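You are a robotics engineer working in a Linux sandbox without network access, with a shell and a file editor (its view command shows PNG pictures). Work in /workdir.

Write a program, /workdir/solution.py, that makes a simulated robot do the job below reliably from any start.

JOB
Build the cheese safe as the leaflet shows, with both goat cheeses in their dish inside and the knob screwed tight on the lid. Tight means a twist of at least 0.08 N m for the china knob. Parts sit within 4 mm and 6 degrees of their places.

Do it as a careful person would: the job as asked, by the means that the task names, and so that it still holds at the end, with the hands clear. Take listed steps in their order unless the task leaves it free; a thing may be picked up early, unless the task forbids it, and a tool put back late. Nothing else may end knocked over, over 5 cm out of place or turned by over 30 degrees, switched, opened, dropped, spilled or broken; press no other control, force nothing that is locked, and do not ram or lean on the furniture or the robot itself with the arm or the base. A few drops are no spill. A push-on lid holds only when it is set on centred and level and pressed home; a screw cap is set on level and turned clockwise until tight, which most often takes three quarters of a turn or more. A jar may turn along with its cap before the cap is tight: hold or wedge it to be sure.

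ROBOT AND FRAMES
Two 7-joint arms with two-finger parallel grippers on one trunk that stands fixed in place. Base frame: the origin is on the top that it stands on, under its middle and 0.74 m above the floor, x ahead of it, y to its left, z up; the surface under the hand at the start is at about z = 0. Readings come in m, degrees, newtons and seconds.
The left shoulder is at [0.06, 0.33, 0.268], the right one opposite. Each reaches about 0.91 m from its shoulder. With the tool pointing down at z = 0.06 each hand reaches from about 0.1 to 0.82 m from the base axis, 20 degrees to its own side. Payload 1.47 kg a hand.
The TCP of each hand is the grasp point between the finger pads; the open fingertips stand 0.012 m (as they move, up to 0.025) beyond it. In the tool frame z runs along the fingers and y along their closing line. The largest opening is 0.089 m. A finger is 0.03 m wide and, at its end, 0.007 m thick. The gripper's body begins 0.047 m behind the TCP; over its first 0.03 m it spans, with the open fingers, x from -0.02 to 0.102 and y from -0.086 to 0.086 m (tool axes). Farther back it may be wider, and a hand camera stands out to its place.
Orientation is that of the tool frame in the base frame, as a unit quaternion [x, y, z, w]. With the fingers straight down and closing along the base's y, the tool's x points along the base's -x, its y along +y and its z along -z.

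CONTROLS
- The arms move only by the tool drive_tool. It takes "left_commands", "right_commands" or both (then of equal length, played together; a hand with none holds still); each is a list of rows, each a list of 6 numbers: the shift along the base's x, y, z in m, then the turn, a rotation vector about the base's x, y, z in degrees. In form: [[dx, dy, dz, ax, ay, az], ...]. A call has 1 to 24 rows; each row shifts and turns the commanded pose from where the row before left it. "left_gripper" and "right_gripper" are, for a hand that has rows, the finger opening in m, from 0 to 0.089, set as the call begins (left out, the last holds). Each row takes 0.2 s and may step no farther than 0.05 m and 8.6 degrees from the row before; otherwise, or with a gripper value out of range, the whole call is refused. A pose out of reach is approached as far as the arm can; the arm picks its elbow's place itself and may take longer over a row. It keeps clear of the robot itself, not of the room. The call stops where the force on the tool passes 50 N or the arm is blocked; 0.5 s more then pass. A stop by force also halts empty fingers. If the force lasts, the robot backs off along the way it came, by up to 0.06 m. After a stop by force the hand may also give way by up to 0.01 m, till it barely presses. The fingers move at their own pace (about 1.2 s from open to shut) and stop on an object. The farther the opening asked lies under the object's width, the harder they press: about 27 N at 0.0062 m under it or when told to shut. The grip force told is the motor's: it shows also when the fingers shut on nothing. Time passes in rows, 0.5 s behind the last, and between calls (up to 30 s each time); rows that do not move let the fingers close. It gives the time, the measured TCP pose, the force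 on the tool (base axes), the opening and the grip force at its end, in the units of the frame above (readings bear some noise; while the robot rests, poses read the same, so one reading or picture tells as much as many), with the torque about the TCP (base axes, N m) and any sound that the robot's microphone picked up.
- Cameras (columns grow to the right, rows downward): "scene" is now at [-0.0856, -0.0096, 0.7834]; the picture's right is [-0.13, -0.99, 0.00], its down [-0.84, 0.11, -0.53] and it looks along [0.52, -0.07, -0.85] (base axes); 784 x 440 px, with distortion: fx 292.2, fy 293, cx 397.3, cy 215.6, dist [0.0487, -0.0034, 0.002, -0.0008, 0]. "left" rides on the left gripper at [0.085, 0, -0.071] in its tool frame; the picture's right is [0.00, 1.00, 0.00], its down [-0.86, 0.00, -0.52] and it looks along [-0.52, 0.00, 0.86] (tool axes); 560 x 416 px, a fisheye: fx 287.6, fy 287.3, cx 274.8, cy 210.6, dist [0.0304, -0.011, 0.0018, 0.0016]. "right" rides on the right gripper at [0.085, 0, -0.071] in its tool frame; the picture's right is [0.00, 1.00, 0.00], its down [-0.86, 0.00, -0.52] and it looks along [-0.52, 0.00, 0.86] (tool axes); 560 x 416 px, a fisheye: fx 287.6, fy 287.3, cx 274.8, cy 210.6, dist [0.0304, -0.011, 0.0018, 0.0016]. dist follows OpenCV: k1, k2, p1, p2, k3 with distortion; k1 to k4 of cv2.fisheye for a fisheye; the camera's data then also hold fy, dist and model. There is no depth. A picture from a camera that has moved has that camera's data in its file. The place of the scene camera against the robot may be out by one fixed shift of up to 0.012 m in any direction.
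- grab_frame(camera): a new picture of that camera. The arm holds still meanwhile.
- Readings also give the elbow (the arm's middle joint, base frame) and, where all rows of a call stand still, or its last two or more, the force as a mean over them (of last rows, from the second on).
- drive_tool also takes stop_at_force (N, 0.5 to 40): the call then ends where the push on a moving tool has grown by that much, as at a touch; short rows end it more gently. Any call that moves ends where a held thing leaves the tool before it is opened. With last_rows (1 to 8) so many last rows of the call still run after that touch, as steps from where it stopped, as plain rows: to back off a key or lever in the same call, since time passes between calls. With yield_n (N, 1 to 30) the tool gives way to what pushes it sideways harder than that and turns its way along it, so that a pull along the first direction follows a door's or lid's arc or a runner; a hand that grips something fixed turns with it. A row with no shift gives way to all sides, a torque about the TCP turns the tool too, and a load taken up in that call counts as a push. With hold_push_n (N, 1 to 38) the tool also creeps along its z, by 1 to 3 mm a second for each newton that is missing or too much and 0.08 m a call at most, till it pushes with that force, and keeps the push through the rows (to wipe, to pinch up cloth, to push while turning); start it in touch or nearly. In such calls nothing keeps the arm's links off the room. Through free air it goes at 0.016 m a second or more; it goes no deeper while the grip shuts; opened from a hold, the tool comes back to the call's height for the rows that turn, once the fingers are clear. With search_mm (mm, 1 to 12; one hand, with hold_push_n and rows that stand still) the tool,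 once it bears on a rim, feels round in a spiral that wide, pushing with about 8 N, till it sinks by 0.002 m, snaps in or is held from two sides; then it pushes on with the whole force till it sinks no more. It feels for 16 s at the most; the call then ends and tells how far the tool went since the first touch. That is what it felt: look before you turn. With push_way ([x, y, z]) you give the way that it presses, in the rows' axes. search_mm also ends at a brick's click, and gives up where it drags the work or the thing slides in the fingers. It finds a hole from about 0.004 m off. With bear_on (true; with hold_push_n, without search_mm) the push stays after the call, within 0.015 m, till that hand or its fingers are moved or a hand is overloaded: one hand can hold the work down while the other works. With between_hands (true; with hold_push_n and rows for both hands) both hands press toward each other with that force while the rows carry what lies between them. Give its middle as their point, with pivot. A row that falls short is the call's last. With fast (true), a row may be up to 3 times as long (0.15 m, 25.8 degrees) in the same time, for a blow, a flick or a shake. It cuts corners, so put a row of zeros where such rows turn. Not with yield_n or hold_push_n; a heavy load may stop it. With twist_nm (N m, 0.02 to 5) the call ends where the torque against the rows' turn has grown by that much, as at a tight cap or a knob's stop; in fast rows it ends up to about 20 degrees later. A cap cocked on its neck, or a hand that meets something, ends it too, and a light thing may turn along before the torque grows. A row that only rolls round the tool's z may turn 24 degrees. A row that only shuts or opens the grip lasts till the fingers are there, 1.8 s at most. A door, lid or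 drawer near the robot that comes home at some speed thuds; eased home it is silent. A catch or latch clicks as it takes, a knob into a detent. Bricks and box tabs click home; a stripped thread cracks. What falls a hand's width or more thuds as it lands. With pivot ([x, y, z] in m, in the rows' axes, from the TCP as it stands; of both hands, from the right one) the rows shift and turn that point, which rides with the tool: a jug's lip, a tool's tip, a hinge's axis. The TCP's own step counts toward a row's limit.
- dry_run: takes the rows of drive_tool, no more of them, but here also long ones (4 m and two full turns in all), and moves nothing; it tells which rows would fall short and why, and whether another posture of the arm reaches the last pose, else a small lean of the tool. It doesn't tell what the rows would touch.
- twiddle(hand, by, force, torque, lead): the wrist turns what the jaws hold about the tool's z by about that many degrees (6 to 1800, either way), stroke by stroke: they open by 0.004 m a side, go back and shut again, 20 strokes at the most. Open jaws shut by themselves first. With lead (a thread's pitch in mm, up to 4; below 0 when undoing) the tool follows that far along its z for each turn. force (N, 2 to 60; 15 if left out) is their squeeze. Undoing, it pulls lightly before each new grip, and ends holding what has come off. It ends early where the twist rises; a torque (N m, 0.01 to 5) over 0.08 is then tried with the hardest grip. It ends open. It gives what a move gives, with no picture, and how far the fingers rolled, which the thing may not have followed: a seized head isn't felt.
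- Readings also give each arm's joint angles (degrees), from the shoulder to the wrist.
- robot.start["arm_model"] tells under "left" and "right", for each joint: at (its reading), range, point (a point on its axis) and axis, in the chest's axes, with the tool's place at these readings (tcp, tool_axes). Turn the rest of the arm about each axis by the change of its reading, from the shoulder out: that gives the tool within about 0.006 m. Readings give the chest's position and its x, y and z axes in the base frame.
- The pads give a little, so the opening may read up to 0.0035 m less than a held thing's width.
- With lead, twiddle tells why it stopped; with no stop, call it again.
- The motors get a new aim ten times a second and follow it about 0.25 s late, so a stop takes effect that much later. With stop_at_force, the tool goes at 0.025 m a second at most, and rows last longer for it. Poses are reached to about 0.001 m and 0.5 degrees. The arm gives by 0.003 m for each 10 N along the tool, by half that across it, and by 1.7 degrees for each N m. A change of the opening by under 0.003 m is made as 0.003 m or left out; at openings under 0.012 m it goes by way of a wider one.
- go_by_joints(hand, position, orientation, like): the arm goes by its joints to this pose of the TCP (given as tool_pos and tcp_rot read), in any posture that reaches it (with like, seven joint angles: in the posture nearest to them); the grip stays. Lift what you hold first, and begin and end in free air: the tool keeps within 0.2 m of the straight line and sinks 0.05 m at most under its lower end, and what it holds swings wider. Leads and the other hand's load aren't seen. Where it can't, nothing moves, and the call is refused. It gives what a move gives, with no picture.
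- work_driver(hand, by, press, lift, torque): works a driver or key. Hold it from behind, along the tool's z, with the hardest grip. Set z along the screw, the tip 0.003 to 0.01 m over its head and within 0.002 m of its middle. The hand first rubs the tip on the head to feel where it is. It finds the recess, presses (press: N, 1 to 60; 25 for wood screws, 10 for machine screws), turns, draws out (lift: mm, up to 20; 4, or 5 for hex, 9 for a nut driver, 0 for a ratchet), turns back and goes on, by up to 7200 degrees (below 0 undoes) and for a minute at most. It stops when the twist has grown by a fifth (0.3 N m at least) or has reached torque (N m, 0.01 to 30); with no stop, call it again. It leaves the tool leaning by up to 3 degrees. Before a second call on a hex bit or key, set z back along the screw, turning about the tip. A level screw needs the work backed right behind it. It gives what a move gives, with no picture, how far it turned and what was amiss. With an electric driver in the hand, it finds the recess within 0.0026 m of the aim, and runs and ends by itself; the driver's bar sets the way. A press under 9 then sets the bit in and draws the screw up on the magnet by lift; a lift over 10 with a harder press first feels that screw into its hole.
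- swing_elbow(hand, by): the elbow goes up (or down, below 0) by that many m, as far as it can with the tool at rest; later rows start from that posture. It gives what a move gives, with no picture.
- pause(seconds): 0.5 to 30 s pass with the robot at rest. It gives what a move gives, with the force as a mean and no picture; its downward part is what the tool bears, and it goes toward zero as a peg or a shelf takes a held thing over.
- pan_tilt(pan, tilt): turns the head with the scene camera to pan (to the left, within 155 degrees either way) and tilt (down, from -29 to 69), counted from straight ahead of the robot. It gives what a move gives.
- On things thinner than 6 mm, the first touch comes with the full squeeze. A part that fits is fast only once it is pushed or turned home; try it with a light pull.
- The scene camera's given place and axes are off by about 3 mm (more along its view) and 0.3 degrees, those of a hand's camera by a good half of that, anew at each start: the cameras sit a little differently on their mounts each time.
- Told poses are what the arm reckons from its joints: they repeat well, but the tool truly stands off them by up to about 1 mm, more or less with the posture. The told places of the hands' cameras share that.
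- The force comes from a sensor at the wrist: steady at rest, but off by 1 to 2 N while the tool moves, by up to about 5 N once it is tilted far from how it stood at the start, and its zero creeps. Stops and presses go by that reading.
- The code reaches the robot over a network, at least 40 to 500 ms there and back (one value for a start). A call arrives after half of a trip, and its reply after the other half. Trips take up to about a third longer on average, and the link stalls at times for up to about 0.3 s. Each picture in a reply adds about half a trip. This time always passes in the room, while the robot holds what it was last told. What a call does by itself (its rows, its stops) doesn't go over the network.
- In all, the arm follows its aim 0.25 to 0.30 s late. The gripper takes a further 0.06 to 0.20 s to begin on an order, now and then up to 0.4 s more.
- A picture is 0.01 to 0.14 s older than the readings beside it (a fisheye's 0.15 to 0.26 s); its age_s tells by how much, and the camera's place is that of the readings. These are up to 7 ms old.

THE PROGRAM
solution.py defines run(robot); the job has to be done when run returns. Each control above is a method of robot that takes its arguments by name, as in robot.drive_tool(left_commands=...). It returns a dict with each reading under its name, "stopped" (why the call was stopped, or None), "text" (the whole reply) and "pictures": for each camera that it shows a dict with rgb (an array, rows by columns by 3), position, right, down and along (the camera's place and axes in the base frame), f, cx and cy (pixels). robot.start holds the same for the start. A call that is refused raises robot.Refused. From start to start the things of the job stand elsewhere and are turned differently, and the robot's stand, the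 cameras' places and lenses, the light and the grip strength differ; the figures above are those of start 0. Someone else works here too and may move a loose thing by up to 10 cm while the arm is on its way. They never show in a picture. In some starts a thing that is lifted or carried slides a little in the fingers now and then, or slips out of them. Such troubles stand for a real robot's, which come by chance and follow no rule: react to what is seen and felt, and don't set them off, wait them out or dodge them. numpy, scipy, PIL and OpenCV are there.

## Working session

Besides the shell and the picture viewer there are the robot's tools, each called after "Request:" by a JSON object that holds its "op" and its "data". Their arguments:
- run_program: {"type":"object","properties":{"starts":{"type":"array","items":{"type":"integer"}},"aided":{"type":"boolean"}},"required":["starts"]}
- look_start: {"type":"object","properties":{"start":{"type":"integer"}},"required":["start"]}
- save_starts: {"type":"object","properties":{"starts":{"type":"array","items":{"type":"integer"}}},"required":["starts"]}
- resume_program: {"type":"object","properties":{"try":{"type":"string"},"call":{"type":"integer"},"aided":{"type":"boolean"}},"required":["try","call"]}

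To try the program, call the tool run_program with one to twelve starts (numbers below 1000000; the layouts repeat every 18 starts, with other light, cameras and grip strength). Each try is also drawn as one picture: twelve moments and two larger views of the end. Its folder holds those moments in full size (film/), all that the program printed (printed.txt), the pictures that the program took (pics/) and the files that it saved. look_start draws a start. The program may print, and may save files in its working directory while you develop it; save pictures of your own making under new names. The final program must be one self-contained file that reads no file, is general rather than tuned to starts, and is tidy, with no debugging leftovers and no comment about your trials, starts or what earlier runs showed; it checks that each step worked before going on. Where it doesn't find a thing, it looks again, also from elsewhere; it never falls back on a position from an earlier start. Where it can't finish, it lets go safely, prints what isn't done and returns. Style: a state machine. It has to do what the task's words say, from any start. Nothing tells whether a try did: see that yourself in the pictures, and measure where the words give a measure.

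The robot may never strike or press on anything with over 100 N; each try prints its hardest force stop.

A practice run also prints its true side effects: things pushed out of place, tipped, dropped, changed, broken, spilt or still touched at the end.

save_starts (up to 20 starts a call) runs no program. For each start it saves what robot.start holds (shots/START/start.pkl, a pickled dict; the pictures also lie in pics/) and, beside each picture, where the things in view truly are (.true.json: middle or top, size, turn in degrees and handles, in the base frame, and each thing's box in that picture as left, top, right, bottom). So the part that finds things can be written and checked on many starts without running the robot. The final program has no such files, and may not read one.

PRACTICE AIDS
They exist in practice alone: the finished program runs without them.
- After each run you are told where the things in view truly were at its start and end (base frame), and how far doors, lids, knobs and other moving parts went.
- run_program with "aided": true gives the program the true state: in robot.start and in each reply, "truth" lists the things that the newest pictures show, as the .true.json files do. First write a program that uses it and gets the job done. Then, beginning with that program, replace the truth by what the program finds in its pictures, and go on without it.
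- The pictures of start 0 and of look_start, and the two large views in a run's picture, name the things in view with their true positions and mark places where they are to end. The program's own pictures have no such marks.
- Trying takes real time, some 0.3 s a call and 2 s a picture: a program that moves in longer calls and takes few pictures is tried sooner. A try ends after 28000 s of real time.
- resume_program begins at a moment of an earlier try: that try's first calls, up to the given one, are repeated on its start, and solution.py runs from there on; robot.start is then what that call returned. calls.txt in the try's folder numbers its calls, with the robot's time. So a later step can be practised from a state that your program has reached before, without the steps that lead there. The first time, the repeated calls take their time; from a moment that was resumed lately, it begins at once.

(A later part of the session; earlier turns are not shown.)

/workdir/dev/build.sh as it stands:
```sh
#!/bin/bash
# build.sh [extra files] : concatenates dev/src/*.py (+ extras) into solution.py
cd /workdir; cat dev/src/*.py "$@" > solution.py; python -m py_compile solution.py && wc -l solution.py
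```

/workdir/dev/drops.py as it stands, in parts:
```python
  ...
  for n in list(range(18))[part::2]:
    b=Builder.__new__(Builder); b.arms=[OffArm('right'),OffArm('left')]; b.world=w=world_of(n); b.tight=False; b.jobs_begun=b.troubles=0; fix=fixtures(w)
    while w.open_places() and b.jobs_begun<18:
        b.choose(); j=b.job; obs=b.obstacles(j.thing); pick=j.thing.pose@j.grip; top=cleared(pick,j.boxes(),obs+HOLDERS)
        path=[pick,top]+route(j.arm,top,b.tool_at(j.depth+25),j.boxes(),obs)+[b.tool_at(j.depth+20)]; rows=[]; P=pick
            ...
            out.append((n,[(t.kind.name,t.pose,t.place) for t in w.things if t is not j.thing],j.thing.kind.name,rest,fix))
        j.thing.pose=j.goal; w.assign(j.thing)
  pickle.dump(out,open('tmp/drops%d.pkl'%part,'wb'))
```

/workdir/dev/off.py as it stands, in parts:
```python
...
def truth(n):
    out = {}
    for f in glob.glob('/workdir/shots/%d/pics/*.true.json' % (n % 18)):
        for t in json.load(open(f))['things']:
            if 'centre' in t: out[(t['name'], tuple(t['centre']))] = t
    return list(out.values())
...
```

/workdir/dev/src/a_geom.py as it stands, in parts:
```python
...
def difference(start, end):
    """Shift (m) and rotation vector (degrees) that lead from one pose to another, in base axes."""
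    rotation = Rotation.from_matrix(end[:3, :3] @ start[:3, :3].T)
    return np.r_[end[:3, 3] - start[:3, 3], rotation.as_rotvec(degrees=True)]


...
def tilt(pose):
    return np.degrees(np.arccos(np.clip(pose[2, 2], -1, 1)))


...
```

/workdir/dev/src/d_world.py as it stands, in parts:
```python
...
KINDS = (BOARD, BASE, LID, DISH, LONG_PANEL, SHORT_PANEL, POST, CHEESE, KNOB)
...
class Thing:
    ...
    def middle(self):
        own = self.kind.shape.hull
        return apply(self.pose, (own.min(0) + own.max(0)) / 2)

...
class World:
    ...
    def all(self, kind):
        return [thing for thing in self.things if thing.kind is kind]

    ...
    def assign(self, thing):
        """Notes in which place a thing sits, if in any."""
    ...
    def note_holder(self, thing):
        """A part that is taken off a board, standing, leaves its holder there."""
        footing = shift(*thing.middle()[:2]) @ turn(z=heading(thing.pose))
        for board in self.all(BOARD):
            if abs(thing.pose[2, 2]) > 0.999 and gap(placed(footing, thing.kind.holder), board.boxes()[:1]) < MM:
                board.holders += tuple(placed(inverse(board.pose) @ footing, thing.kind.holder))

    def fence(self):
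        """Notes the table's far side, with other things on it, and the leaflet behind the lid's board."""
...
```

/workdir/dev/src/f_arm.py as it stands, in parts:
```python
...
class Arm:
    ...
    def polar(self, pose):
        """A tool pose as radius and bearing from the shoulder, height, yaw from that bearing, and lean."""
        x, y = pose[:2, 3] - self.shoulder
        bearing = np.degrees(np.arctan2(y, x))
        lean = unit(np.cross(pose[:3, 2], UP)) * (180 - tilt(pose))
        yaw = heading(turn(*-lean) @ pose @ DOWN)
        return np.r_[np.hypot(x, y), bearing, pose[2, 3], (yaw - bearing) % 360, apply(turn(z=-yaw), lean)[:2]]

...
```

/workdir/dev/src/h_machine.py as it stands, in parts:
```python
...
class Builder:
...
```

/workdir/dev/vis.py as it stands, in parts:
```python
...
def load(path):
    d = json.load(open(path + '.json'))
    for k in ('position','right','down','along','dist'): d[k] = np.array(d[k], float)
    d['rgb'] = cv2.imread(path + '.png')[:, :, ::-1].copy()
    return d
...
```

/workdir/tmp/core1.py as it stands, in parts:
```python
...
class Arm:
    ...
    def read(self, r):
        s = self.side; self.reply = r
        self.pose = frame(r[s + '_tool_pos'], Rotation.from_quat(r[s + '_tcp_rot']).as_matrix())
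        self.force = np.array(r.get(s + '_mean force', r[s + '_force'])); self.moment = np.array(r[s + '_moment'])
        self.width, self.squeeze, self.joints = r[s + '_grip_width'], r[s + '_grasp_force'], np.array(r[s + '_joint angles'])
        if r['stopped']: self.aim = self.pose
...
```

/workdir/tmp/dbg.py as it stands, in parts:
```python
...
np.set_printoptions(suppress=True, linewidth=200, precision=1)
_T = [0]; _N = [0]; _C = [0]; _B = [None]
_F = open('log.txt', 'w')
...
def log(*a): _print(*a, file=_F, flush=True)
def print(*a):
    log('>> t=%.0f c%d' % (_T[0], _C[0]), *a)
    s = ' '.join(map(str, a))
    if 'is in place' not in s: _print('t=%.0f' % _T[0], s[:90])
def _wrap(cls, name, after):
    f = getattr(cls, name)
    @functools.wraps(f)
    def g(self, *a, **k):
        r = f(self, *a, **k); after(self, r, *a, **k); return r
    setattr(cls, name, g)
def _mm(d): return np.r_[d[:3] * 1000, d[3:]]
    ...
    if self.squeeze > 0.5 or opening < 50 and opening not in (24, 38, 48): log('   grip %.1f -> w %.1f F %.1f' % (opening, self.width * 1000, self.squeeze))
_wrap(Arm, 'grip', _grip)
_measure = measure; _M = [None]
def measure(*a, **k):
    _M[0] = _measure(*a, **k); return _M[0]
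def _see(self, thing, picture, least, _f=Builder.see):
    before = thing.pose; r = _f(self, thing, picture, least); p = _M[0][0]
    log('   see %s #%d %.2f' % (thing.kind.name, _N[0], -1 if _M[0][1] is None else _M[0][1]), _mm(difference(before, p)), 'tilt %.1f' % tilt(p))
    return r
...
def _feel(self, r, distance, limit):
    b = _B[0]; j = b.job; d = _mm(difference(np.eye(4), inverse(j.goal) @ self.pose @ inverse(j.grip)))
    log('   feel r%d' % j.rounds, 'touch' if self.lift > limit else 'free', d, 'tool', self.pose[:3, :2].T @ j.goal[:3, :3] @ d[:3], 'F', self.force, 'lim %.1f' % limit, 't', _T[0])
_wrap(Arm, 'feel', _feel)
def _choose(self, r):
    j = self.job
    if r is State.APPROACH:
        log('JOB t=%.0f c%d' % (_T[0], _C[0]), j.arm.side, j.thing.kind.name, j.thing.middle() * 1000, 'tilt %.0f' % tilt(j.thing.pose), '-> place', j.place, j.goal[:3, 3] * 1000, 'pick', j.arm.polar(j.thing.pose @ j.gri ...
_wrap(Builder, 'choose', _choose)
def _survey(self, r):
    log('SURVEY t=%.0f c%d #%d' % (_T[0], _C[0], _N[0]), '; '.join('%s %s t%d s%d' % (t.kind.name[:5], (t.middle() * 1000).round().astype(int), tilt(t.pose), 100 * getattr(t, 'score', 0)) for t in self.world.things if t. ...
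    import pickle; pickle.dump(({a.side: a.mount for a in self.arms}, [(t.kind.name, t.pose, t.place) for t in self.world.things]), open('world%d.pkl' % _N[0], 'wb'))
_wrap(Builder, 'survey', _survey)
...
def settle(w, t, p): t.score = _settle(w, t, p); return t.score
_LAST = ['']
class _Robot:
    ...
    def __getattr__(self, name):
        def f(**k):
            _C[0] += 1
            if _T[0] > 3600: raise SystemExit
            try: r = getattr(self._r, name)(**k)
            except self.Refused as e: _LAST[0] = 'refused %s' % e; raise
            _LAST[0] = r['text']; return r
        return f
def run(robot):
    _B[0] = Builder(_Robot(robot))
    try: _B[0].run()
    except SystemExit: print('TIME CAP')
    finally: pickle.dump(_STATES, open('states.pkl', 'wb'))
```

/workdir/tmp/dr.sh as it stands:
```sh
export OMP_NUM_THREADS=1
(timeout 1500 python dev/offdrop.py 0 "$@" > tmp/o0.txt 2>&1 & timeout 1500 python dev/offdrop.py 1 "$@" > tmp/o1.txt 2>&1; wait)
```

```bash
cd /workdir && export OMP_NUM_THREADS=1 && sed -i 's/b\.obstacles(/b.world.obstacles(/; s/b.jobs_begun=b.troubles=0; fix/b.jobs_begun=b.troubles=0; fix/' dev/drops.py && python - <<'E'
s=open('/workdir/dev/drops.py').read()
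s=s.replace("        j.thing.pose=j.goal; w.assign(j.thing)","        w.note_holder(j.thing); j.thing.pose=j.goal; w.assign(j.thing)")
open('/workdir/dev/drops.py','w').write(s)
E
(time (python tmp/t5.py 0 024,025,026 > tmp/t50.txt 2>&1 & python tmp/t5.py 1 024,025,026 > tmp/t51.txt 2>&1; wait)); cut -c1-230 tmp/t50.txt tmp/t51.txt
```

```text
38 board: 46 46 base: 66 lid: 61 dish: 63 long : 50 48 short: 53 50 post: 56 56 54 48 chees: 73 72 knob: 81 | again 0.44 board false [] 41s  True [-0.08 -0.2  -0.03] True [-0.15  0.16 -0.03]
47 board: 64 42 base: 56 lid: 54 dish: 62 long : 52 49 short: 55(e2)(t2/0) 47 post: 60 56 56 56 chees: 74 73 knob: 74 | again 0.47 short false [] 40s  True [ 0.07 -0.13 -0.19] True [0.07 0.04 0.17]
55 board: 55 53 base: 67 lid: 71 dish: 70 long : 51 51(e2) short: 45 44 post: 62 62(e3)(y4) 51(y3) 50 chees: 89(t18/18) 88 knob: 72 | again 0.43 short false [] 42s  True [-0.11 -0.05  0.06] True [-0.29  0.14 -0.44]
57 board: 74 62 base: 74 lid: 68 dish: 66 long : 60 57 short: 57 50 post: 71 69 64 62 chees: 81(t3/0) 77 knob: 71 | again 0.50 short false [] 42s  True [-0.15  0.12  0.06] True [ 0.06 -0.01 -0.09]
59 board: 64 54 base: 50 lid: 63 dish: 71 long : 51 48 short: 52(e10)(t3/0) 47 post: 65 62 61 58 chees: 81 76(e2)(t26/26) knob: 78 | again 0.47 short false [] 39s  True [ 0.01 -0.26 -0.13] True [ 0.    0.04 -0.15]
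61 board: 59 48 base: 62 lid: 69 dish: 69(t1/0) long : 60 54 short: 60 51 post: 61 60 54 48 chees: 87 86 knob: 82 | again 0.51 short false [] 76s  True [-0.11  0.17  0.05] True [-0.3   0.12  0.04]
63 board: 52 41 base: 58 lid: 68 dish: 59 long : 50 46 short: 51 46 post: 58 57(y-3) 56(y-3) 45 chees: 83 82 knob: 79 | again 0.45 post false [] 70s  True [-0.23  0.2   0.11] True [-0.    0.25  0.05]
65 board: 64 50 base: 72 lid: 72 dish: 62 long : 60 60 short: 58 53 post: 64 63 63 62 chees: 80 76 knob: 71 | again 0.53 short false [] 73s  True [-0.15  0.03 -0.01] True [0.11 0.15 0.08]
67 board: 55 53 base: 58 lid: 62 dish: 64 long : 53 50 short: 49 48 post: 60 58 56 55 chees: 81(t21/20) 80 knob: 75 | again 0.48 short false [] 75s  True [-0.03  0.06  0.09] True [-0.04  0.23  0.02]
39 board: 63 58 base: 72 lid: 75(t1/0) dish: 61 long : 55 53 short: 51 47 post: 68 60 60 59 chees: 67 66 knob: 63 | again 0.47 short false [] 41s  True [ 0.07 -0.11  0.05] True [ 0.06  0.2  -0.19]
54 board: 63 57 base: 57 lid: 68 dish: 72 long : 59 56 short: 58 52 post: 64 62 62 61 chees: 86 86 knob: 85 | again 0.51 short false [] 39s  True [ 0.13 -0.2   0.05] True [ 0.04 -0.02  0.28]
56 board: 60 51 base: 52 lid: 54(e2) dish: 43 long : 54 52 short: 53(e3)(t3/0) 52 post: 60 55 53 53 chees: 61 60 knob: 53 | again 0.44 dish false [] 42s  True [-0.18  0.04  0.11] True [ 0.21 -0.12 -0.01]
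58 board: 61 40 base: 67 lid: 51 dish: 61 long : 58 52 short: 56 53 post: 65 63 62 38(e25)(y87) chees: 78 77 knob: 81 | again 0.37 post false [] 55s  True [-0.19 -0.19 -0.03] True [ 0.17 -0.07  0.11]
60 board: 68 49 base: 55 lid: 74 dish: 66 long : 58 57 short: 51 50 post: 64 61 58 56 chees: 78(t3/0) 66 knob: 79 | again 0.50 short false [] 41s  True [-0.2   0.12  0.09] True [-0.15  0.06 -0.21]
62 board: 59 58 base: 62 lid: 74 dish: 64 long : 55 53 short: 53 50 post: 64 63 62 61 chees: 88(e2)(t25/26) 79 knob: 79 | again 0.50 short false [] 74s  True [-0.04 -0.11 -0.1 ] True [-0.12 -0.1  -0.13]
64 board: 65 56 base: 58 lid: 64 dish: 58 long : 56 51 short: 48 47 post: 63 61 58 57 chees: 68 67 knob: 62(t180/180) | again 0.47 short false [] 73s  True [-0.27  0.02 -0.15] True [ 0.01  0.03 -0.18]
66 board: 61 50 base: 55 lid: 53 dish: 63 long : 52 51 short: 47 41 post: 55 54 51(y4) 47 chees: 82(t27/30) 79(t77/102) knob: 65 | again 0.42 short false [] 83s  True [-0.07 -0.11  0.05] True [ 0.04  0.11 -0.26]
68 board: 58 39 base: 52 lid: 52 dish: 58(t1/0) long : 56 49 short: 45 43 post: 57 51 51 50 chees: 74 73 knob: 70 | again 0.38 board false [] 99s  True [-0.01  0.1  -0.06] True [-0.17  0.15 -0.19]
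real	9m7.058s
user	16m59.647s
sys	0m2.411s
```

```bash
cd /workdir && export OMP_NUM_THREADS=1 && (time (python dev/drops.py 0 > tmp/d0.txt 2>&1 & python dev/drops.py 1 > tmp/d1.txt 2>&1; wait)); cat tmp/d0.txt tmp/d1.txt; ls -la tmp/drops*.pkl
```

```text
-rw-r--r-- 1 agent agent 191964 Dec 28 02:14 tmp/drops0.pkl
-rw-r--r-- 1 agent agent 191860 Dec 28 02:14 tmp/drops1.pkl
real	2m32.783s
user	4m40.363s
sys	0m0.291s
```

```bash
cd /workdir && (time bash tmp/dr.sh panel) ; tail -n1 tmp/o0.txt tmp/o1.txt; grep -h -c . tmp/o0.txt tmp/o1.txt; grep FAIL tmp/o0.txt | cut -c1-150; echo; grep FAIL tmp/o1.txt | cut -c1-150
```

```text
==> tmp/o0.txt <==
ok 75 of 90

==> tmp/o1.txt <==
ok 66 of 77
91
78
54 L2 long  s0 z0-5 [581  35] FAIL 5s
87 L4 long  s10 z0-32 [419  37] FAIL 5s
96 L4 short s4 z0-15 [412  11] FAIL 9s
158 L8 short s78 z0-103 [337 133] FAIL 3s
159 L8 short s12 z9-42 [321 140] FAIL 9s
162 L8 short s68 z0-90 [405 102] FAIL 3s
199 L10 short s13 z6-43 [495  89] FAIL 4s
260 L14 long  s0 z0-5 [511  76] FAIL 13s
263 L14 long  s17 z0-40 [342 104] FAIL 11s
265 L14 long  s12 z0-40 [447  96] FAIL 5s
273 L14 short s0 z0-5 [463  87] FAIL 7s
304 L16 short s53 z0-111 [311  40] FAIL 3s
306 L16 short s0 z0-5 [461 -12] FAIL 5s
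309 L16 short s41 z63-131 [301 -47] FAIL 3s

19 L1 long  s27 z0-66 [377  94] FAIL 8s
27 L1 short s6 z0-18 [379  86] FAIL 10s
89 L5 long  s0 z0-5 [640 222] FAIL 4s
90 L5 long  s0 z0-5 [628 236] FAIL 4s
119 L7 long  s17 z0-41 [316  52] FAIL 10s
132 L7 short s13 z0-34 [341  63] FAIL 5s
168 L9 short s5 z0-15 [ 388 -179] FAIL 4s
236 L13 short s5 z0-15 [517  70] FAIL 4s
266 L15 short s7 z9-33 [379  96] FAIL 10s
298 L17 long  s0 z0-5 [540 -14] FAIL 5s
real	8m34.148s
user	13m26.575s
sys	0m33.285s
```

```bash
cd /workdir && cat tmp/o0.txt tmp/o1.txt | grep -v FAIL | grep -v '^ok' | python -c "
import sys,re,collections
c=collections.Counter(); sl=collections.Counter()
for l in sys.stdin:
    p=l.split(']')[1].split()[:-1]; k=' '.join(re.sub(r'[0-9/]+|p[0-9]+','',x) for x in p); c[k]+=1
    s=int(re.search(r' s(\d+)',l).group(1)); sl[min(s//10*10,80) if s>=2 else -1]+=1
    if len(p)>4: print(l.strip())
print(c.most_common()); print(sorted(sl.items()))
"; grep -h drag tmp/o0.txt tmp/o1.txt | cut -c1-120; grep -h erect tmp/o0.txt tmp/o1.txt | grep -v drag| cut -c1-120
```

```text
25 L0 short s13 z9-46 [ 331 -285] scoop31/8* scoop0/1* scoop0/1* scoop0/1* scoop0/1* scoop0/1* scoop0/1* scoop0/1* 37s
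158 L9 long  s89 z25-163 [ 306 -117] scoop0/1* scoop0/1* scoop0/1* scoop0/1* scoop0/1* scoop0/1* scoop0/1* scoop0/1* 22s
[('gri', 41), ('scoo* gri', 33), ('gri* gri', 32), ('scoo* gri* gri', 21), ('drag erect gri* gri', 9), ('drag erect gri', 4), ('scoo* scoo* scoo* scoo* scoo* scoo* scoo* scoo*', 2), ('erect gri* gri', 1)]
[(-1, 6), (0, 15), (10, 19), (20, 10), (30, 4), (40, 1), (50, 6), (60, 13), (70, 8), (80, 61)]
52 L2 long  s7 z0-20 [567 297] drag21p0 erect138 grip44* grip14 15s
53 L2 long  s6 z0-21 [564 219] drag28p4 erect138 grip44* grip14 18s
62 L2 short s7 z0-17 [419 138] drag26p5 erect95 grip0 21s
123 L6 long  s30 z0-74 [326 -41] drag10p5 erect95 grip0 13s
128 L6 short s38 z0-78 [341  40] drag8p4 erect98 grip30* grip0 21s
129 L6 short s14 z6-44 [336  67] drag7p4 erect98 grip30* grip0 22s
156 L8 long  s3 z0-16 [464  98] drag6p4 erect138 grip45* grip14 20s
269 L14 short s0 z0-5 [119  85] drag8p4 erect97 grip59* grip0 20s
300 L16 long  s6 z0-18 [527 214] drag20p0 erect138 grip30* grip0 14s
22 L1 long  s5 z0-17 [537 233] drag23p0 erect138 grip45* grip0 17s
56 L3 long  s6 z0-19 [573 294] drag26p0 erect95 grip0 14s
61 L3 short s0 z0-5 [300 166] drag8p4 erect95 grip0 14s
197 L11 long  s7 z0-19 [568 283] drag22p0 erect138 grip44* grip14 15s
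119 L6 long  s0 z0-5 [388 -19] erect138 grip45* grip0 15s
```

```bash
cd /workdir && python - <<'E'
s=open('tmp/dbg.py').read()
s=s.replace("""    b = _B[0]; j = b.job; d = _mm(""","""    b = _B[0]; j = b.job
    if j.deed: return log('   feel', self.pose[:3, 3] * 1000, 'F', self.force, 'lim %.1f' % limit)
    d = _mm(""")
s=s.replace("""'-> place', j.place, j.goal[:3, 3] * 1000, 'pick', j.arm.polar(j.thing.pose @ j.grip) * _S, 'put', j.arm.polar(j.goal @ j.grip) * _S)""",
"""j.deed or '', 'way %d open %d pen %.1f' % (len(j.way), j.opening, j.penalty), 'pick', j.arm.polar(j.way[0]) * _S,
            *(('end', j.way[-1][:3, 3] * 1000) if j.goal is None else ('-> place', j.place, j.goal[:3, 3] * 1000, 'tilt %.0f' % tilt(j.goal), 'put', j.arm.polar(j.goal @ j.grip) * _S)))""")
s=s.replace("if _T[0] > 3600: raise SystemExit","if _T[0] > _CAP[0]: raise SystemExit")
s=s.replace("_LAST = ['']","_LAST = ['']; _CAP = [3600]; _TRUTH = {}")
s=s.replace("_LAST[0] = r['text']; return r","""_LAST[0] = r['text']
            if name == 'grab_frame' and r.get('truth'): _TRUTH[_N[0] + 1] = r['truth']
            return r""")
s=s.replace("finally: pickle.dump(_STATES, open('states.pkl', 'wb'))","finally: pickle.dump(_STATES, open('states.pkl', 'wb')); pickle.dump(_TRUTH, open('truth.pkl', 'wb'))")
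s=s.replace("    _B[0] = Builder(_Robot(robot))\n","    _B[0] = Builder(_Robot(robot))\n    for hook in _HOOKS: hook(_B[0], robot)\n")
s=s.replace("_T = [0];","_HOOKS = []; _T = [0];")
s=s.replace("[(t.kind.name, t.pose, t.place) for t in self.world.things]), open('world","[(t.kind.name, t.pose, t.place) for t in self.world.things], self.world.leaflet, self.world.far_side, [t.holders for t in self.world.things]), open('world")
# see(): log the result that was used
s=s.replace("""    before = thing.pose; r = _f(self, thing, picture, least); p = _M[0][0]
    log('   see %s #%d %.2f' % (thing.kind.name, _N[0], -1 if _M[0][1] is None else _M[0][1]), _mm(difference(before, p)), 'tilt %.1f' % tilt(p))""",
"""    before = thing.pose; _M.clear(); r = _f(self, thing, picture, least); p = thing.pose
    log('   see %s #%d' % (thing.kind.name, _N[0]), *['%.2f' % (-1 if m[1] is None else m[1]) for m in _M], _mm(difference(before, p)), 'tilt %.1f' % tilt(p))""")
s=s.replace("_measure = measure; _M = [None]","_measure = measure; _M = []").replace("_M[0] = _measure(*a, **k); return _M[0]","_M.append(_measure(*a, **k)); del _M[:-4]; return _M[-1]")
s=s.replace("_wrap(Arm, 'grip', _grip)","""_wrap(Arm, 'grip', _grip)
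def _follow(self, r, poses, *a, **k):
    j = _B[0] and _B[0].job
    if j and j.deed and k.get('guard'): log('   follow', r, self.pose[:3, 3] * 1000, 'F', self.force)
_wrap(Arm, 'follow', _follow)""")
open('tmp/dbg.py','w').write(s)
E
cat > tmp/mkresume.py <<'E'
# mkresume.py run_dir : writes tmp/res.py, which gives a resumed run the mounts and holders of that run's first survey
import sys,glob,pickle,re,numpy as np
d=sys.argv[1]; f=min(glob.glob(d+'/world*.pkl'),key=lambda f:int(re.findall(r'world(\d+)',f)[0]))
W=pickle.load(open(f,'rb')); mounts,things=W[:2]
open('tmp/res.py','w').write('''
def _resume(b, robot):
    _CAP[0] = robot.start['time'] + %s
    for a in b.arms: a.mount, a.calibrated = np.array(%r[a.side]), True
    first = %r; K = {k.name: k for k in KINDS}; f = b.survey
    def survey():
        r = f(); w = b.world; b.survey = f
        for name, pose in first:
            t = Thing(K[name], np.array(pose))
            if t.kind.holder and not any(np.linalg.norm(o.middle() - t.middle()) < .012 for o in w.all(t.kind)): w.note_holder(t)
        return r
    b.survey = survey
_HOOKS.append(_resume)
'''%(sys.argv[2],{k:v.round(6).tolist() for k,v in mounts.items()},[(n,p.round(5).tolist()) for n,p,_ in things]))
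E
ls runs/026_start62/ runs/020_start0; python tmp/mkresume.py runs/026_start62 900 && dev/build.sh tmp/dbg.py tmp/res.py; sed -n 725,740p runs/026_start62/calls.txt | cut -c1-200
```

```text
runs/020_start0:
calls.txt
film
film.png
pics
printed.txt
solution.py

runs/026_start62/:
calls.txt
film
film.png
log.txt
pics
printed.txt
solution.py
states.pkl
world112.pkl
world131.pkl
world143.pkl
world155.pkl
world167.pkl
world179.pkl
world18.pkl
world191.pkl
world203.pkl
world215.pkl
world227.pkl
world239.pkl
world251.pkl
world263.pkl
world275.pkl
world47.pkl
1980 solution.py
725 1053.9 s drive_tool
726 1055.1 s drive_tool
727 1056.1 s drive_tool
728 1057.2 s drive_tool
729 1058.3 s drive_tool
730 1060.2 s drive_tool
731 1060.3 s dry_run
732 1063.3 s drive_tool
733 1063.4 s grab_frame
734 1064.1 s dry_run
735 1068.5 s drive_tool
736 1069.7 s drive_tool
737 1069.8 s grab_frame
738 1070.0 s dry_run
739 1072.8 s drive_tool
740 1074.0 s drive_tool
```

Request:
{"op": "resume_program", "data": {"try": "026_start62", "call": 733, "aided": true}}

```text
start 62: the program ran to its end; ended at 1932 s after 539 calls; force stops 0; side effects: none; picture: runs/032_start62/film.png
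truly, at the start (base frame, m): cheese safe base middle [0.309, 0.02, 0.013], turned 80.0 degrees; grooved post middle [0.275, 0.39, 0.068], turned -90.0 degrees; grooved post middle [0.275, 0.33, 0.068], turned 0.0 degrees; grooved post middle [0.275, 0.27, 0.068], turned -90.0 degrees; grooved post middle [0.275, 0.21, 0.068], turned 0.0 degrees; long gauze panel middle [0.505, 0.355, 0.057], turned -90.0 degrees; long gauze panel middle [0.405, 0.355, 0.057], turned -90.0 degrees; short gauze panel middle [0.455, 0.225, 0.057], turned -90.0 degrees; short gauze panel middle [0.35, 0.225, 0.057], turned -90.0 degrees; blue stoneware dish middle [0.294, -0.193, 0.018], turned -113.0 degrees; goat cheese middle [0.346, -0.403, 0.023], turned -121.0 degrees; goat cheese middle [0.179, -0.333, 0.017], turned 63.0 degrees; cheese safe lid middle [0.472, -0.254, 0.036], turned -87.0 degrees; china knob middle [0.164, -0.195, 0.016], turned -157.0 degrees; lid board middle [0.394, -0.258, 0.011], turned -87.0 degrees; small red t-shirt middle [0.661, 0.029, 0.032], its own corners (two of the hem, then the upper outer ends) [[0.576, 0.014, 0.002], [0.653, 0.033, 0.001], [0.709, -0.069, 0.001], [0.604, 0.103, 0.001]], the middle of its top edge [0.751, 0.001, 0.002], 21% lying open
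truly, at the end (base frame, m): cheese safe base middle [0.309, 0.02, 0.013], turned 80.0 degrees; grooved post middle [0.349, -0.064, 0.064], turned 80.0 degrees; grooved post middle [0.241, -0.044, 0.064], turned -11.0 degrees; grooved post middle [0.377, 0.083, 0.064], turned 170.0 degrees; grooved post middle [0.268, 0.103, 0.064], turned -101.0 degrees; long gauze panel middle [0.363, 0.009, 0.073], turned 80.0 degrees; long gauze panel middle [0.255, 0.03, 0.073], turned 80.0 degrees; short gauze panel middle [0.323, 0.093, 0.073], turned -10.0 degrees; short gauze panel middle [0.379, 0.198, 0.026], turned -93.0 degrees; blue stoneware dish middle [0.308, 0.02, 0.029], turned -100.0 degrees; goat cheese middle [0.302, -0.006, 0.047], turned -42.0 degrees; goat cheese middle [0.312, 0.05, 0.047], turned 111.0 degrees; cheese safe lid middle [0.472, -0.254, 0.036], turned -87.0 degrees; china knob middle [0.164, -0.195, 0.016], turned -157.0 degrees
t=1194 APPROACH: the hand touched something on its way to the cheese
t=1330 APPROACH: the hand touched something on its way to the cheese
t=1463 APPROACH: the hand touched something on its way to the cheese
t=1578 APPROACH: the cheese is not where it was
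t=1649 CHOOSE: neither hand can get at the next part
t=1748 CHOOSE: neither hand can get at the next part
t=1830 CHOOSE: neither hand can get at the next part
t=1906 CHOOSE: neither hand can get at the next part
t=1932 Not done: post not in place, long panel not in place, short panel not in place, lid not in
```

```bash
cd /workdir && cat > tmp/mkresume.py <<'E'
# mkresume.py run_dir call cap [forget] : writes tmp/res.py, which gives a resumed run the mounts, holders and world of that run
import sys,glob,pickle,re,numpy as np
d=sys.argv[1]; call=int(sys.argv[2]); f=min(glob.glob(d+'/world*.pkl'),key=lambda f:int(re.findall(r'world(\d+)',f)[0]))
W=pickle.load(open(f,'rb')); mounts,things=W[:2]
n=sum('grab_frame' in l for l in open(d+'/calls.txt') if l.split()[0].isdigit() and int(l.split()[0])<=call)-2
S=pickle.load(open(d+'/states.pkl','rb')); st=S[n]; now=st[3]
if st[4] and len(sys.argv)>4: now=[t for t in now if not np.allclose(t[1],st[4][1])]
print('look',n,[(t[0],t[2]) for t in now])
open('tmp/res.py','w').write('''
def _resume(b, robot):
    _CAP[0] = robot.start['time'] + %s; w = b.world; K = {k.name: k for k in KINDS}
    for a in b.arms: a.mount, a.calibrated = np.array(%r[a.side]), True
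    first = w.things = [Thing(K[name], np.array(pose)) for name, pose in %r]; w.fence()
    w.things = [Thing(K[name], np.array(pose), place) for name, pose, place in %r]
    for t in first:
        if t.kind.holder and not any(np.linalg.norm(o.middle() - t.middle()) < .012 for o in w.all(t.kind)): w.note_holder(t)
_HOOKS.append(_resume)
'''%(sys.argv[3],{k:v.round(7).tolist() for k,v in mounts.items()},[(n,p.round(7).tolist()) for n,p,_ in things],[(n,p.round(7).tolist(),pl) for n,p,pl in now]))
E
grep -n "t=10[0-9][0-9]\|t=9[0-9][0-9]" runs/026_start62/log.txt | cut -c1-250; python tmp/mkresume.py runs/026_start62 733 600 1 && dev/build.sh tmp/dbg.py tmp/res.py
```

```text
157:SURVEY t=964 c674 #112 board [390 299   5] t0 s59; board [ 394 -258    5] t0 s59; base [309  20  13] t0 s62; lid [ 472 -253   36] t0 s75; short [456 225  58] t0 s53; knob [ 164 -195   16] t0 s80; short [377 198  28] t108 s67 placed [0, 1, 2, 3, 4
158:JOB t=993 c682 left short panel [455.9 224.5  57.5] tilt 0 -> place 10 [322.3  93.6  26. ] pick [409.7 -14.9 103.7 104.5   0.    0. ] put [353.1 -42.  119.7 211.8   0.    0. ]
177:>> t=1063 c733 The short panel is in place.
178:>> t=1063 c733 CHOOSE: neither hand can get at the next part
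look 119 [('board', None), ('board', None), ('base', None), ('lid', None), ('dish', 0), ('long panel', 8), ('long panel', 7), ('post', 6), ('post', 3), ('post', 5), ('post', 4), ('cheese', 1), ('knob', None), ('cheese', 2), ('short panel', None)]
1976 solution.py
```

```bash
cd /workdir && python tmp/mkresume.py runs/026_start62 733 600 && dev/build.sh tmp/dbg.py tmp/res.py
```

```text
look 119 [('board', None), ('board', None), ('base', None), ('lid', None), ('dish', 0), ('long panel', 8), ('long panel', 7), ('short panel', 10), ('post', 6), ('post', 3), ('post', 5), ('post', 4), ('cheese', 1), ('knob', None), ('cheese', 2), ('short panel', None)]
1976 solution.py
```

Request:
{"op": "resume_program", "data": {"try": "026_start62", "call": 733, "aided": true}}

```text
start 62: the program ran to its end; ended at 1666 s after 373 calls; force stops 0; side effects: none; picture: runs/033_start62/film.png
truly, at the start (base frame, m): cheese safe base middle [0.309, 0.02, 0.013], turned 80.0 degrees; grooved post middle [0.275, 0.39, 0.068], turned -90.0 degrees; grooved post middle [0.275, 0.33, 0.068], turned 0.0 degrees; grooved post middle [0.275, 0.27, 0.068], turned -90.0 degrees; grooved post middle [0.275, 0.21, 0.068], turned 0.0 degrees; long gauze panel middle [0.505, 0.355, 0.057], turned -90.0 degrees; long gauze panel middle [0.405, 0.355, 0.057], turned -90.0 degrees; short gauze panel middle [0.455, 0.225, 0.057], turned -90.0 degrees; short gauze panel middle [0.35, 0.225, 0.057], turned -90.0 degrees; blue stoneware dish middle [0.294, -0.193, 0.018], turned -113.0 degrees; goat cheese middle [0.346, -0.403, 0.023], turned -121.0 degrees; goat cheese middle [0.179, -0.333, 0.017], turned 63.0 degrees; cheese safe lid middle [0.472, -0.254,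 0.036], turned -87.0 degrees; china knob middle [0.164, -0.195, 0.016], turned -157.0 degrees; lid board middle [0.394, -0.258, 0.011], turned -87.0 degrees; small red t-shirt middle [0.661, 0.029, 0.032], its own corners (two of the hem, then the upper outer ends) [[0.576, 0.014, 0.002], [0.653, 0.033, 0.001], [0.709, -0.069, 0.001], [0.604, 0.103, 0.001]], the middle of its top edge [0.751, 0.001, 0.002], 21% lying open
truly, at the end (base frame, m): cheese safe base middle [0.309, 0.02, 0.013], turned 80.0 degrees; grooved post middle [0.349, -0.064, 0.064], turned 80.0 degrees; grooved post middle [0.241, -0.044, 0.064], turned -11.0 degrees; grooved post middle [0.377, 0.083, 0.064], turned 170.0 degrees; grooved post middle [0.268, 0.103, 0.064], turned -101.0 degrees; long gauze panel middle [0.363, 0.009, 0.073], turned 80.0 degrees; long gauze panel middle [0.255, 0.03, 0.073], turned 80.0 degrees; short gauze panel middle [0.323, 0.093, 0.073], turned -10.0 degrees; short gauze panel middle [0.383, 0.169, 0.021], turned -74.0 degrees; blue stoneware dish middle [0.308, 0.02, 0.029], turned -100.0 degrees; goat cheese middle [0.302, -0.006, 0.047], turned -42.0 degrees; goat cheese middle [0.312, 0.05, 0.047], turned 111.0 degrees; cheese safe lid middle [0.472, -0.254, 0.036], turned -87.0 degrees; china knob middle [0.164, -0.195, 0.016], turned -157.0 degrees; panel board middle [0.39, 0.3, 0.015], turned -90.0 degrees; small red t-shirt middle [0.661, 0.029, 0.032], its own corners (two of the hem, then the upper outer ends) [[0.576, 0.014, 0.002], [0.653, 0.033, 0.001], [0.709, -0.069, 0.001], [0.604, 0.103, 0.001]], the middle of its top edge [0.751, 0.001, 0.002], 21% lying open
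t=1189 APPROACH: the right hand did not get where it was sent
t=1308 APPROACH: the right hand did not get where it was sent
t=1442 GRASP: the fingers did not shut on the short panel
t=1520 CHOOSE: a short panel is not in sight
t=1666 TIME CAP
```

```bash
cd /workdir && cut -c1-330 runs/033_start62/log.txt
```

```text
SURVEY t=1149 c65 #12 board [389 300   5] t0 s0; board [ 393 -257    5] t0 s0; base [308  21  13] t0 s0; lid [ 472 -253   36] t0 s0; knob [ 163 -195   16] t0 s0; short [376 199  27] t108 s0 placed [0, 1, 2, 3, 4, 5, 6, 7, 8, 10] []
JOB t=1171 c74 right short panel [375.9 198.7  27. ] tilt 71  way 5 open 32 pen 0.9 pick [580.4  62.1  56.  206.4  45.   -0.3] -> place None [140.  50.   0.] tilt 0 put [371.7  77.6 105.6 192.4  -0.    0. ]
   unreachable right 10 [554.8  68.  119.6 200.5  45.   -0.3] short: row 10 (row 10: the arm would meet the other arm; short by 0.054 m and 6.0 degrees; another
   unreachable right 10 [554.8  68.  119.6 200.5  45.   -0.3] short: row 10 (row 10: the arm would meet the other arm; short by 0.054 m and 6.0 degrees; another
   ! 1189.2  ['right hand out of reach, approached as far as the arm can: row 17 (row 17: the arm would meet the other arm; short by 0.011 m and 1.0 degrees)'] [332.9 157.7 189.5]
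>> t=1189 c81 APPROACH: the right hand did not get where it was sent
   grip 32.0 -> w 31.6 F 0.0
   unreachable right 1 [552.8  62.6 209.5 197.6  43.1  -0.6] short: row 1 (row 1: the arm would meet the other arm; short by 0.026 m and 0.0 degrees; no clear 
   unreachable right 1 [556.5  61.9 209.5 198.4  43.1  -0.6] short: row 1 (row 1: the arm would meet the other arm; short by 0.021 m and 0.0 degrees; no clear 
   unreachable right 1 [561.8  62.6 209.5 197.6  43.1  -0.6] short: row 1 (row 1: the arm would meet the other arm; short by 0.027 m and 0.0 degrees; no clear 
SURVEY t=1264 c143 #24 board [388 300   5] t0 s0; board [ 393 -258    5] t0 s0; base [308  21  13] t0 s0; lid [ 472 -253   36] t0 s0; knob [ 163 -195   16] t0 s0; short [376 199  27] t71 s0 placed [0, 1, 2, 3, 4, 5, 6, 7, 8, 10] []
JOB t=1286 c152 right short panel [375.7 198.9  27. ] tilt 71  way 5 open 32 pen 1.7 pick [565.2  61.4  56.2 207.2  45.   -0.4] -> place None [140.  50.   0.] tilt 0 put [355.1  77.  105.6 193.   -0.    0. ]
   ! 1302.7  ['right hand out of reach, approached as far as the arm can: row 17 (row 17: the arm would meet the other arm; short by 0.019 m and 2.0 degrees)'] [305.6 157.5 198.5]
   unwind right [450.   63.3 330.  200.8  44.4  -0.4]
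   unreachable right 6 [538.9  67.4 119.7 201.2  45.   -0.4] short: row 5, 6 (row 5: the arm would meet the other arm; short by 0.011 m and 0.0 degrees; anothe
   unwind right [450.   63.3 330.  200.8  44.4  -0.4]
   ! 1307.6  ['right hand out of reach, approached as far as the arm can: row 9 (row 9: the arm would meet the other arm; short by 0.01 m and 0.0 degrees)'] [289.6 163.  209.4]
>> t=1308 c160 APPROACH: the right hand did not get where it was sent
   grip 32.0 -> w 32.0 F 0.1
   ! 1311.6  ['right hand out of reach, approached as far as the arm can: row 1 (row 1: the arm would meet the other arm; short by 0.02 m and 2.0 degrees)'] [271.9 163.6 229.3]
   unwind right [450.   66.8 330.  199.3  44.9  -0.4]
SURVEY t=1384 c222 #36 board [388 300   5] t0 s0; board [ 393 -258    5] t0 s0; base [307  21  13] t0 s0; lid [ 472 -253   36] t0 s0; knob [ 162 -194   16] t0 s0; short [376 198  27] t71 s0 placed [0, 1, 2, 3, 4, 5, 6, 7, 8, 10] []
   unreachable right 11 [593.9  63.2  60.2 205.4  45.   -0.4] short: row 10, 11 (row 10: the arm would meet the other arm; short by 0.02 m and 2.0 degrees; anot
JOB t=1408 c232 right short panel [375.6 198.5  27.5] tilt 71  way 7 open 32 pen 4.7 pick [566.8  61.   55.8 207.5  30.   -0.4] -> place None [140.  50.   0.] tilt 0 put [355.1  77.  105.6 193.   -0.    0. ]
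   see short panel #37 0.87 0.87 [-0.2  1.5  0.9 -0.  -0.6  0.2] tilt 71.8
   see short panel #38 0.80 0.80 [-0.4 -0.1  0.  -0.  -0.1 -0.1] tilt 71.9
   see short panel #39 0.77 0.77 [ 0.4  0.1 -0.3  0.  -0.1 -0. ] tilt 72.0
   grip 0.0 -> w 0.0 F 20.3
>> t=1442 c245 GRASP: the fingers did not shut on the short panel
   grip 32.0 -> w 32.0 F 0.0
SURVEY t=1520 c305 #51 board [388 300   5] t0 s0; board [ 393 -258    5] t0 s0; base [308  21  13] t0 s0; lid [ 472 -253   36] t0 s0; knob [ 163 -195   16] t0 s0 placed [0, 1, 2, 3, 4, 5, 6, 7, 8, 10] ['short panel']
>> t=1520 c305 CHOOSE: a short panel is not in sight
SURVEY t=1615 c361 #63 board [388 300   5] t0 s0; board [ 393 -258    5] t0 s0; base [308  21  13] t0 s0; lid [ 472 -253   36] t0 s0; knob [ 163 -195   16] t0 s0; short [383 170  21] t89 s61 placed [0, 1, 2, 3, 4, 5, 6, 7, 8, 10] []
JOB t=1657 c370 left short panel [382.6 170.4  21.3] tilt 90  way 4 open 32 pen 0.8 pick [344.  -19.   53.1 215.3  45.    0.3] -> place None [140. 170.  49.] tilt 90 put [242.6 -62.5 108.6 182.5   0.    0. ]
>> t=1666 c374 TIME CAP
```

View /workdir/runs/033_start62/film.png

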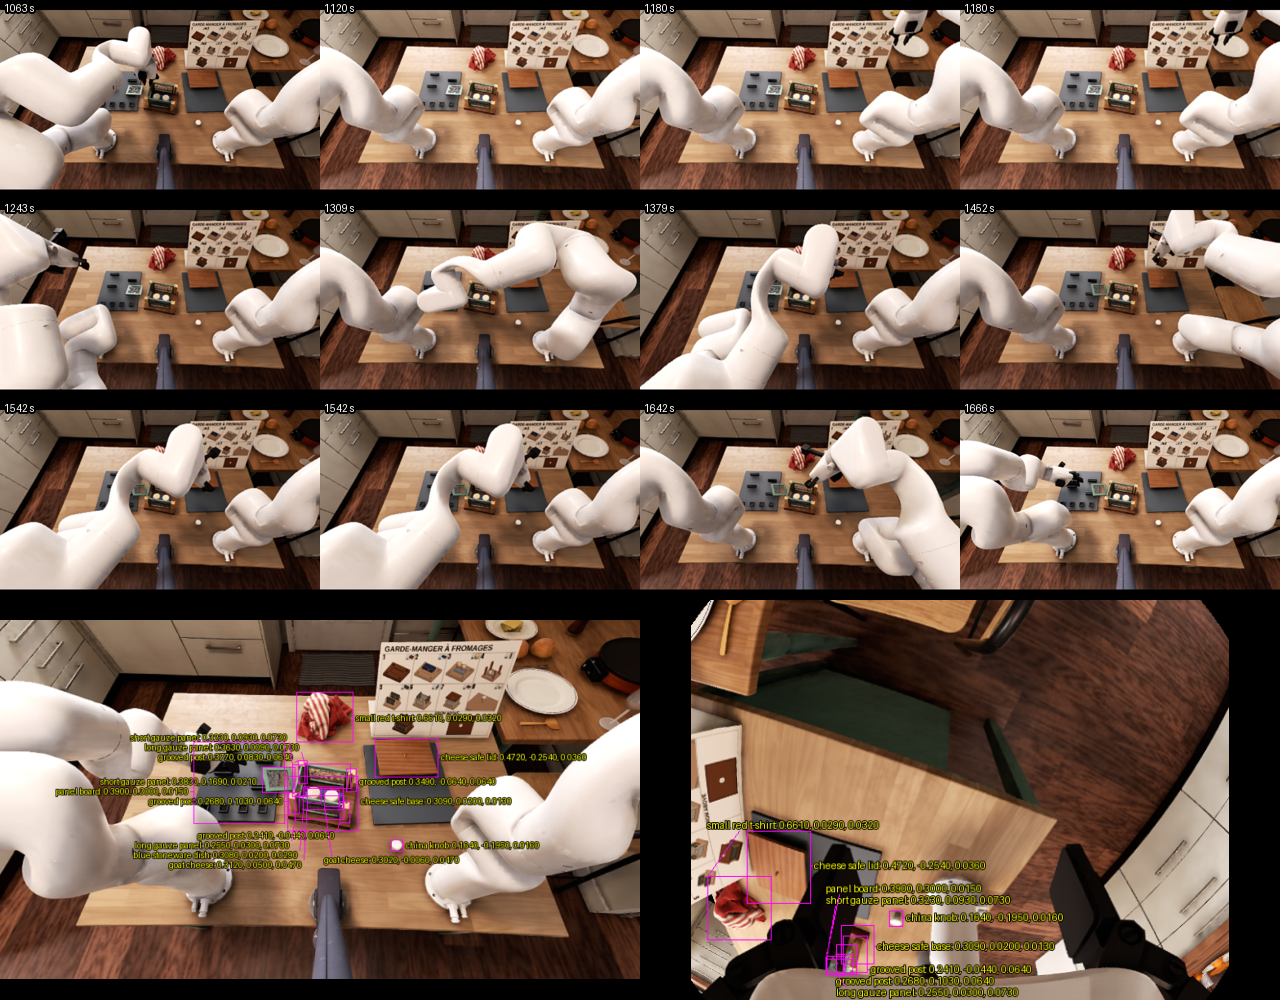

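```bash
cd /workdir && cat tmp/nth.py; cat dev/mont.py; python dev/mont.py tmp/m.png 2 1.2 0 $(for n in 37 38 39 ; do python tmp/nth.py runs/033_start62 $n; done) ; sed -n '/^ *96[5-9] /,/^ *98[5-9] /p' runs/033_start62/calls.txt | head -30; python - <<'E'
import pickle
T=pickle.load(open('/workdir/runs/033_start62/truth.pkl','rb'))
for n in (36,39,40,45,48,51):
    print(n,[t for t in T.get(n,[]) if 'short' in t['name'] and t['centre'][2]<0.05])
E
```

```text
import glob,sys,os
def nth(d,n):
    fs=[f for f in glob.glob(d+'/pics/*.png') if 'scene' not in f and '/000_' not in f]
    fs.sort(key=lambda f:int(os.path.basename(f).split('_')[0]))
    return fs[2:][n-1]
if __name__=='__main__': print(' '.join(nth(sys.argv[1],int(n)) for n in sys.argv[2:]))
import sys, cv2, numpy as np
# mont.py out cols scale rot files...
out, cols, sc, rot = sys.argv[1], int(sys.argv[2]), float(sys.argv[3]), int(sys.argv[4])
ims=[]
for f in sys.argv[5:]:
    im=cv2.imread(f)
    if rot: im=cv2.rotate(im,cv2.ROTATE_180)
    im=cv2.resize(im,None,fx=sc,fy=sc,interpolation=cv2.INTER_CUBIC if sc>=1 else cv2.INTER_AREA)
    cv2.putText(im,f.split('/')[-1][:-4],(5,15),0,0.5,(0,255,255),1)
    ims.append(im)
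h=max(i.shape[0] for i in ims); w=max(i.shape[1] for i in ims)
ims=[cv2.copyMakeBorder(i,0,h-i.shape[0],0,w-i.shape[1],0) for i in ims]
while len(ims)%cols: ims.append(ims[0]*0)
cv2.imwrite(out,np.vstack([np.hstack(ims[i:i+cols]) for i in range(0,len(ims),cols)]))
965 1410.8 s dry_run
966 1411.0 s dry_run
967 1416.5 s drive_tool
968 1421.9 s drive_tool
969 1426.1 s drive_tool
970 1428.0 s drive_tool
971 1428.1 s grab_frame
972 1428.3 s dry_run
973 1432.1 s drive_tool
974 1432.2 s grab_frame
975 1434.9 s drive_tool
976 1435.0 s grab_frame
977 1439.9 s drive_tool
978 1441.5 s drive_tool
979 1443.1 s drive_tool
980 1443.2 s dry_run
981 1446.3 s drive_tool
982 1446.4 s dry_run
983 1451.8 s drive_tool
984 1455.5 s drive_tool
985 1456.8 s drive_tool
36 [{'name': 'short gauze panel', 'centre': [0.376, 0.198, 0.027], 'size': [0.098, 0.006, 0.095], 'yaw': -91.0, 'tilt': 108, 'foot_top_z': [0.01, 0.044]}]
39 [{'name': 'short gauze panel', 'centre': [0.376, 0.198, 0.027], 'size': [0.098, 0.006, 0.095], 'yaw': -91.0, 'tilt': 108, 'foot_top_z': [0.01, 0.044]}]
40 [{'name': 'short gauze panel', 'centre': [0.383, 0.169, 0.021], 'size': [0.098, 0.006, 0.095], 'yaw': -74.0, 'tilt': 90, 'foot_top_z': [0.0, 0.041]}]
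45 [{'name': 'short gauze panel', 'centre': [0.383, 0.169, 0.021], 'size': [0.098, 0.006, 0.095], 'yaw': -74.0, 'tilt': 90, 'foot_top_z': [0.0, 0.041]}]
48 [{'name': 'short gauze panel', 'centre': [0.383, 0.169, 0.021], 'size': [0.098, 0.006, 0.095], 'yaw': -74.0, 'tilt': 90, 'foot_top_z': [0.0, 0.041]}]
51 [{'name': 'short gauze panel', 'centre': [0.383, 0.169, 0.021], 'size': [0.098, 0.006, 0.095], 'yaw': -74.0, 'tilt': 90, 'foot_top_z': [0.0, 0.041]}]
```

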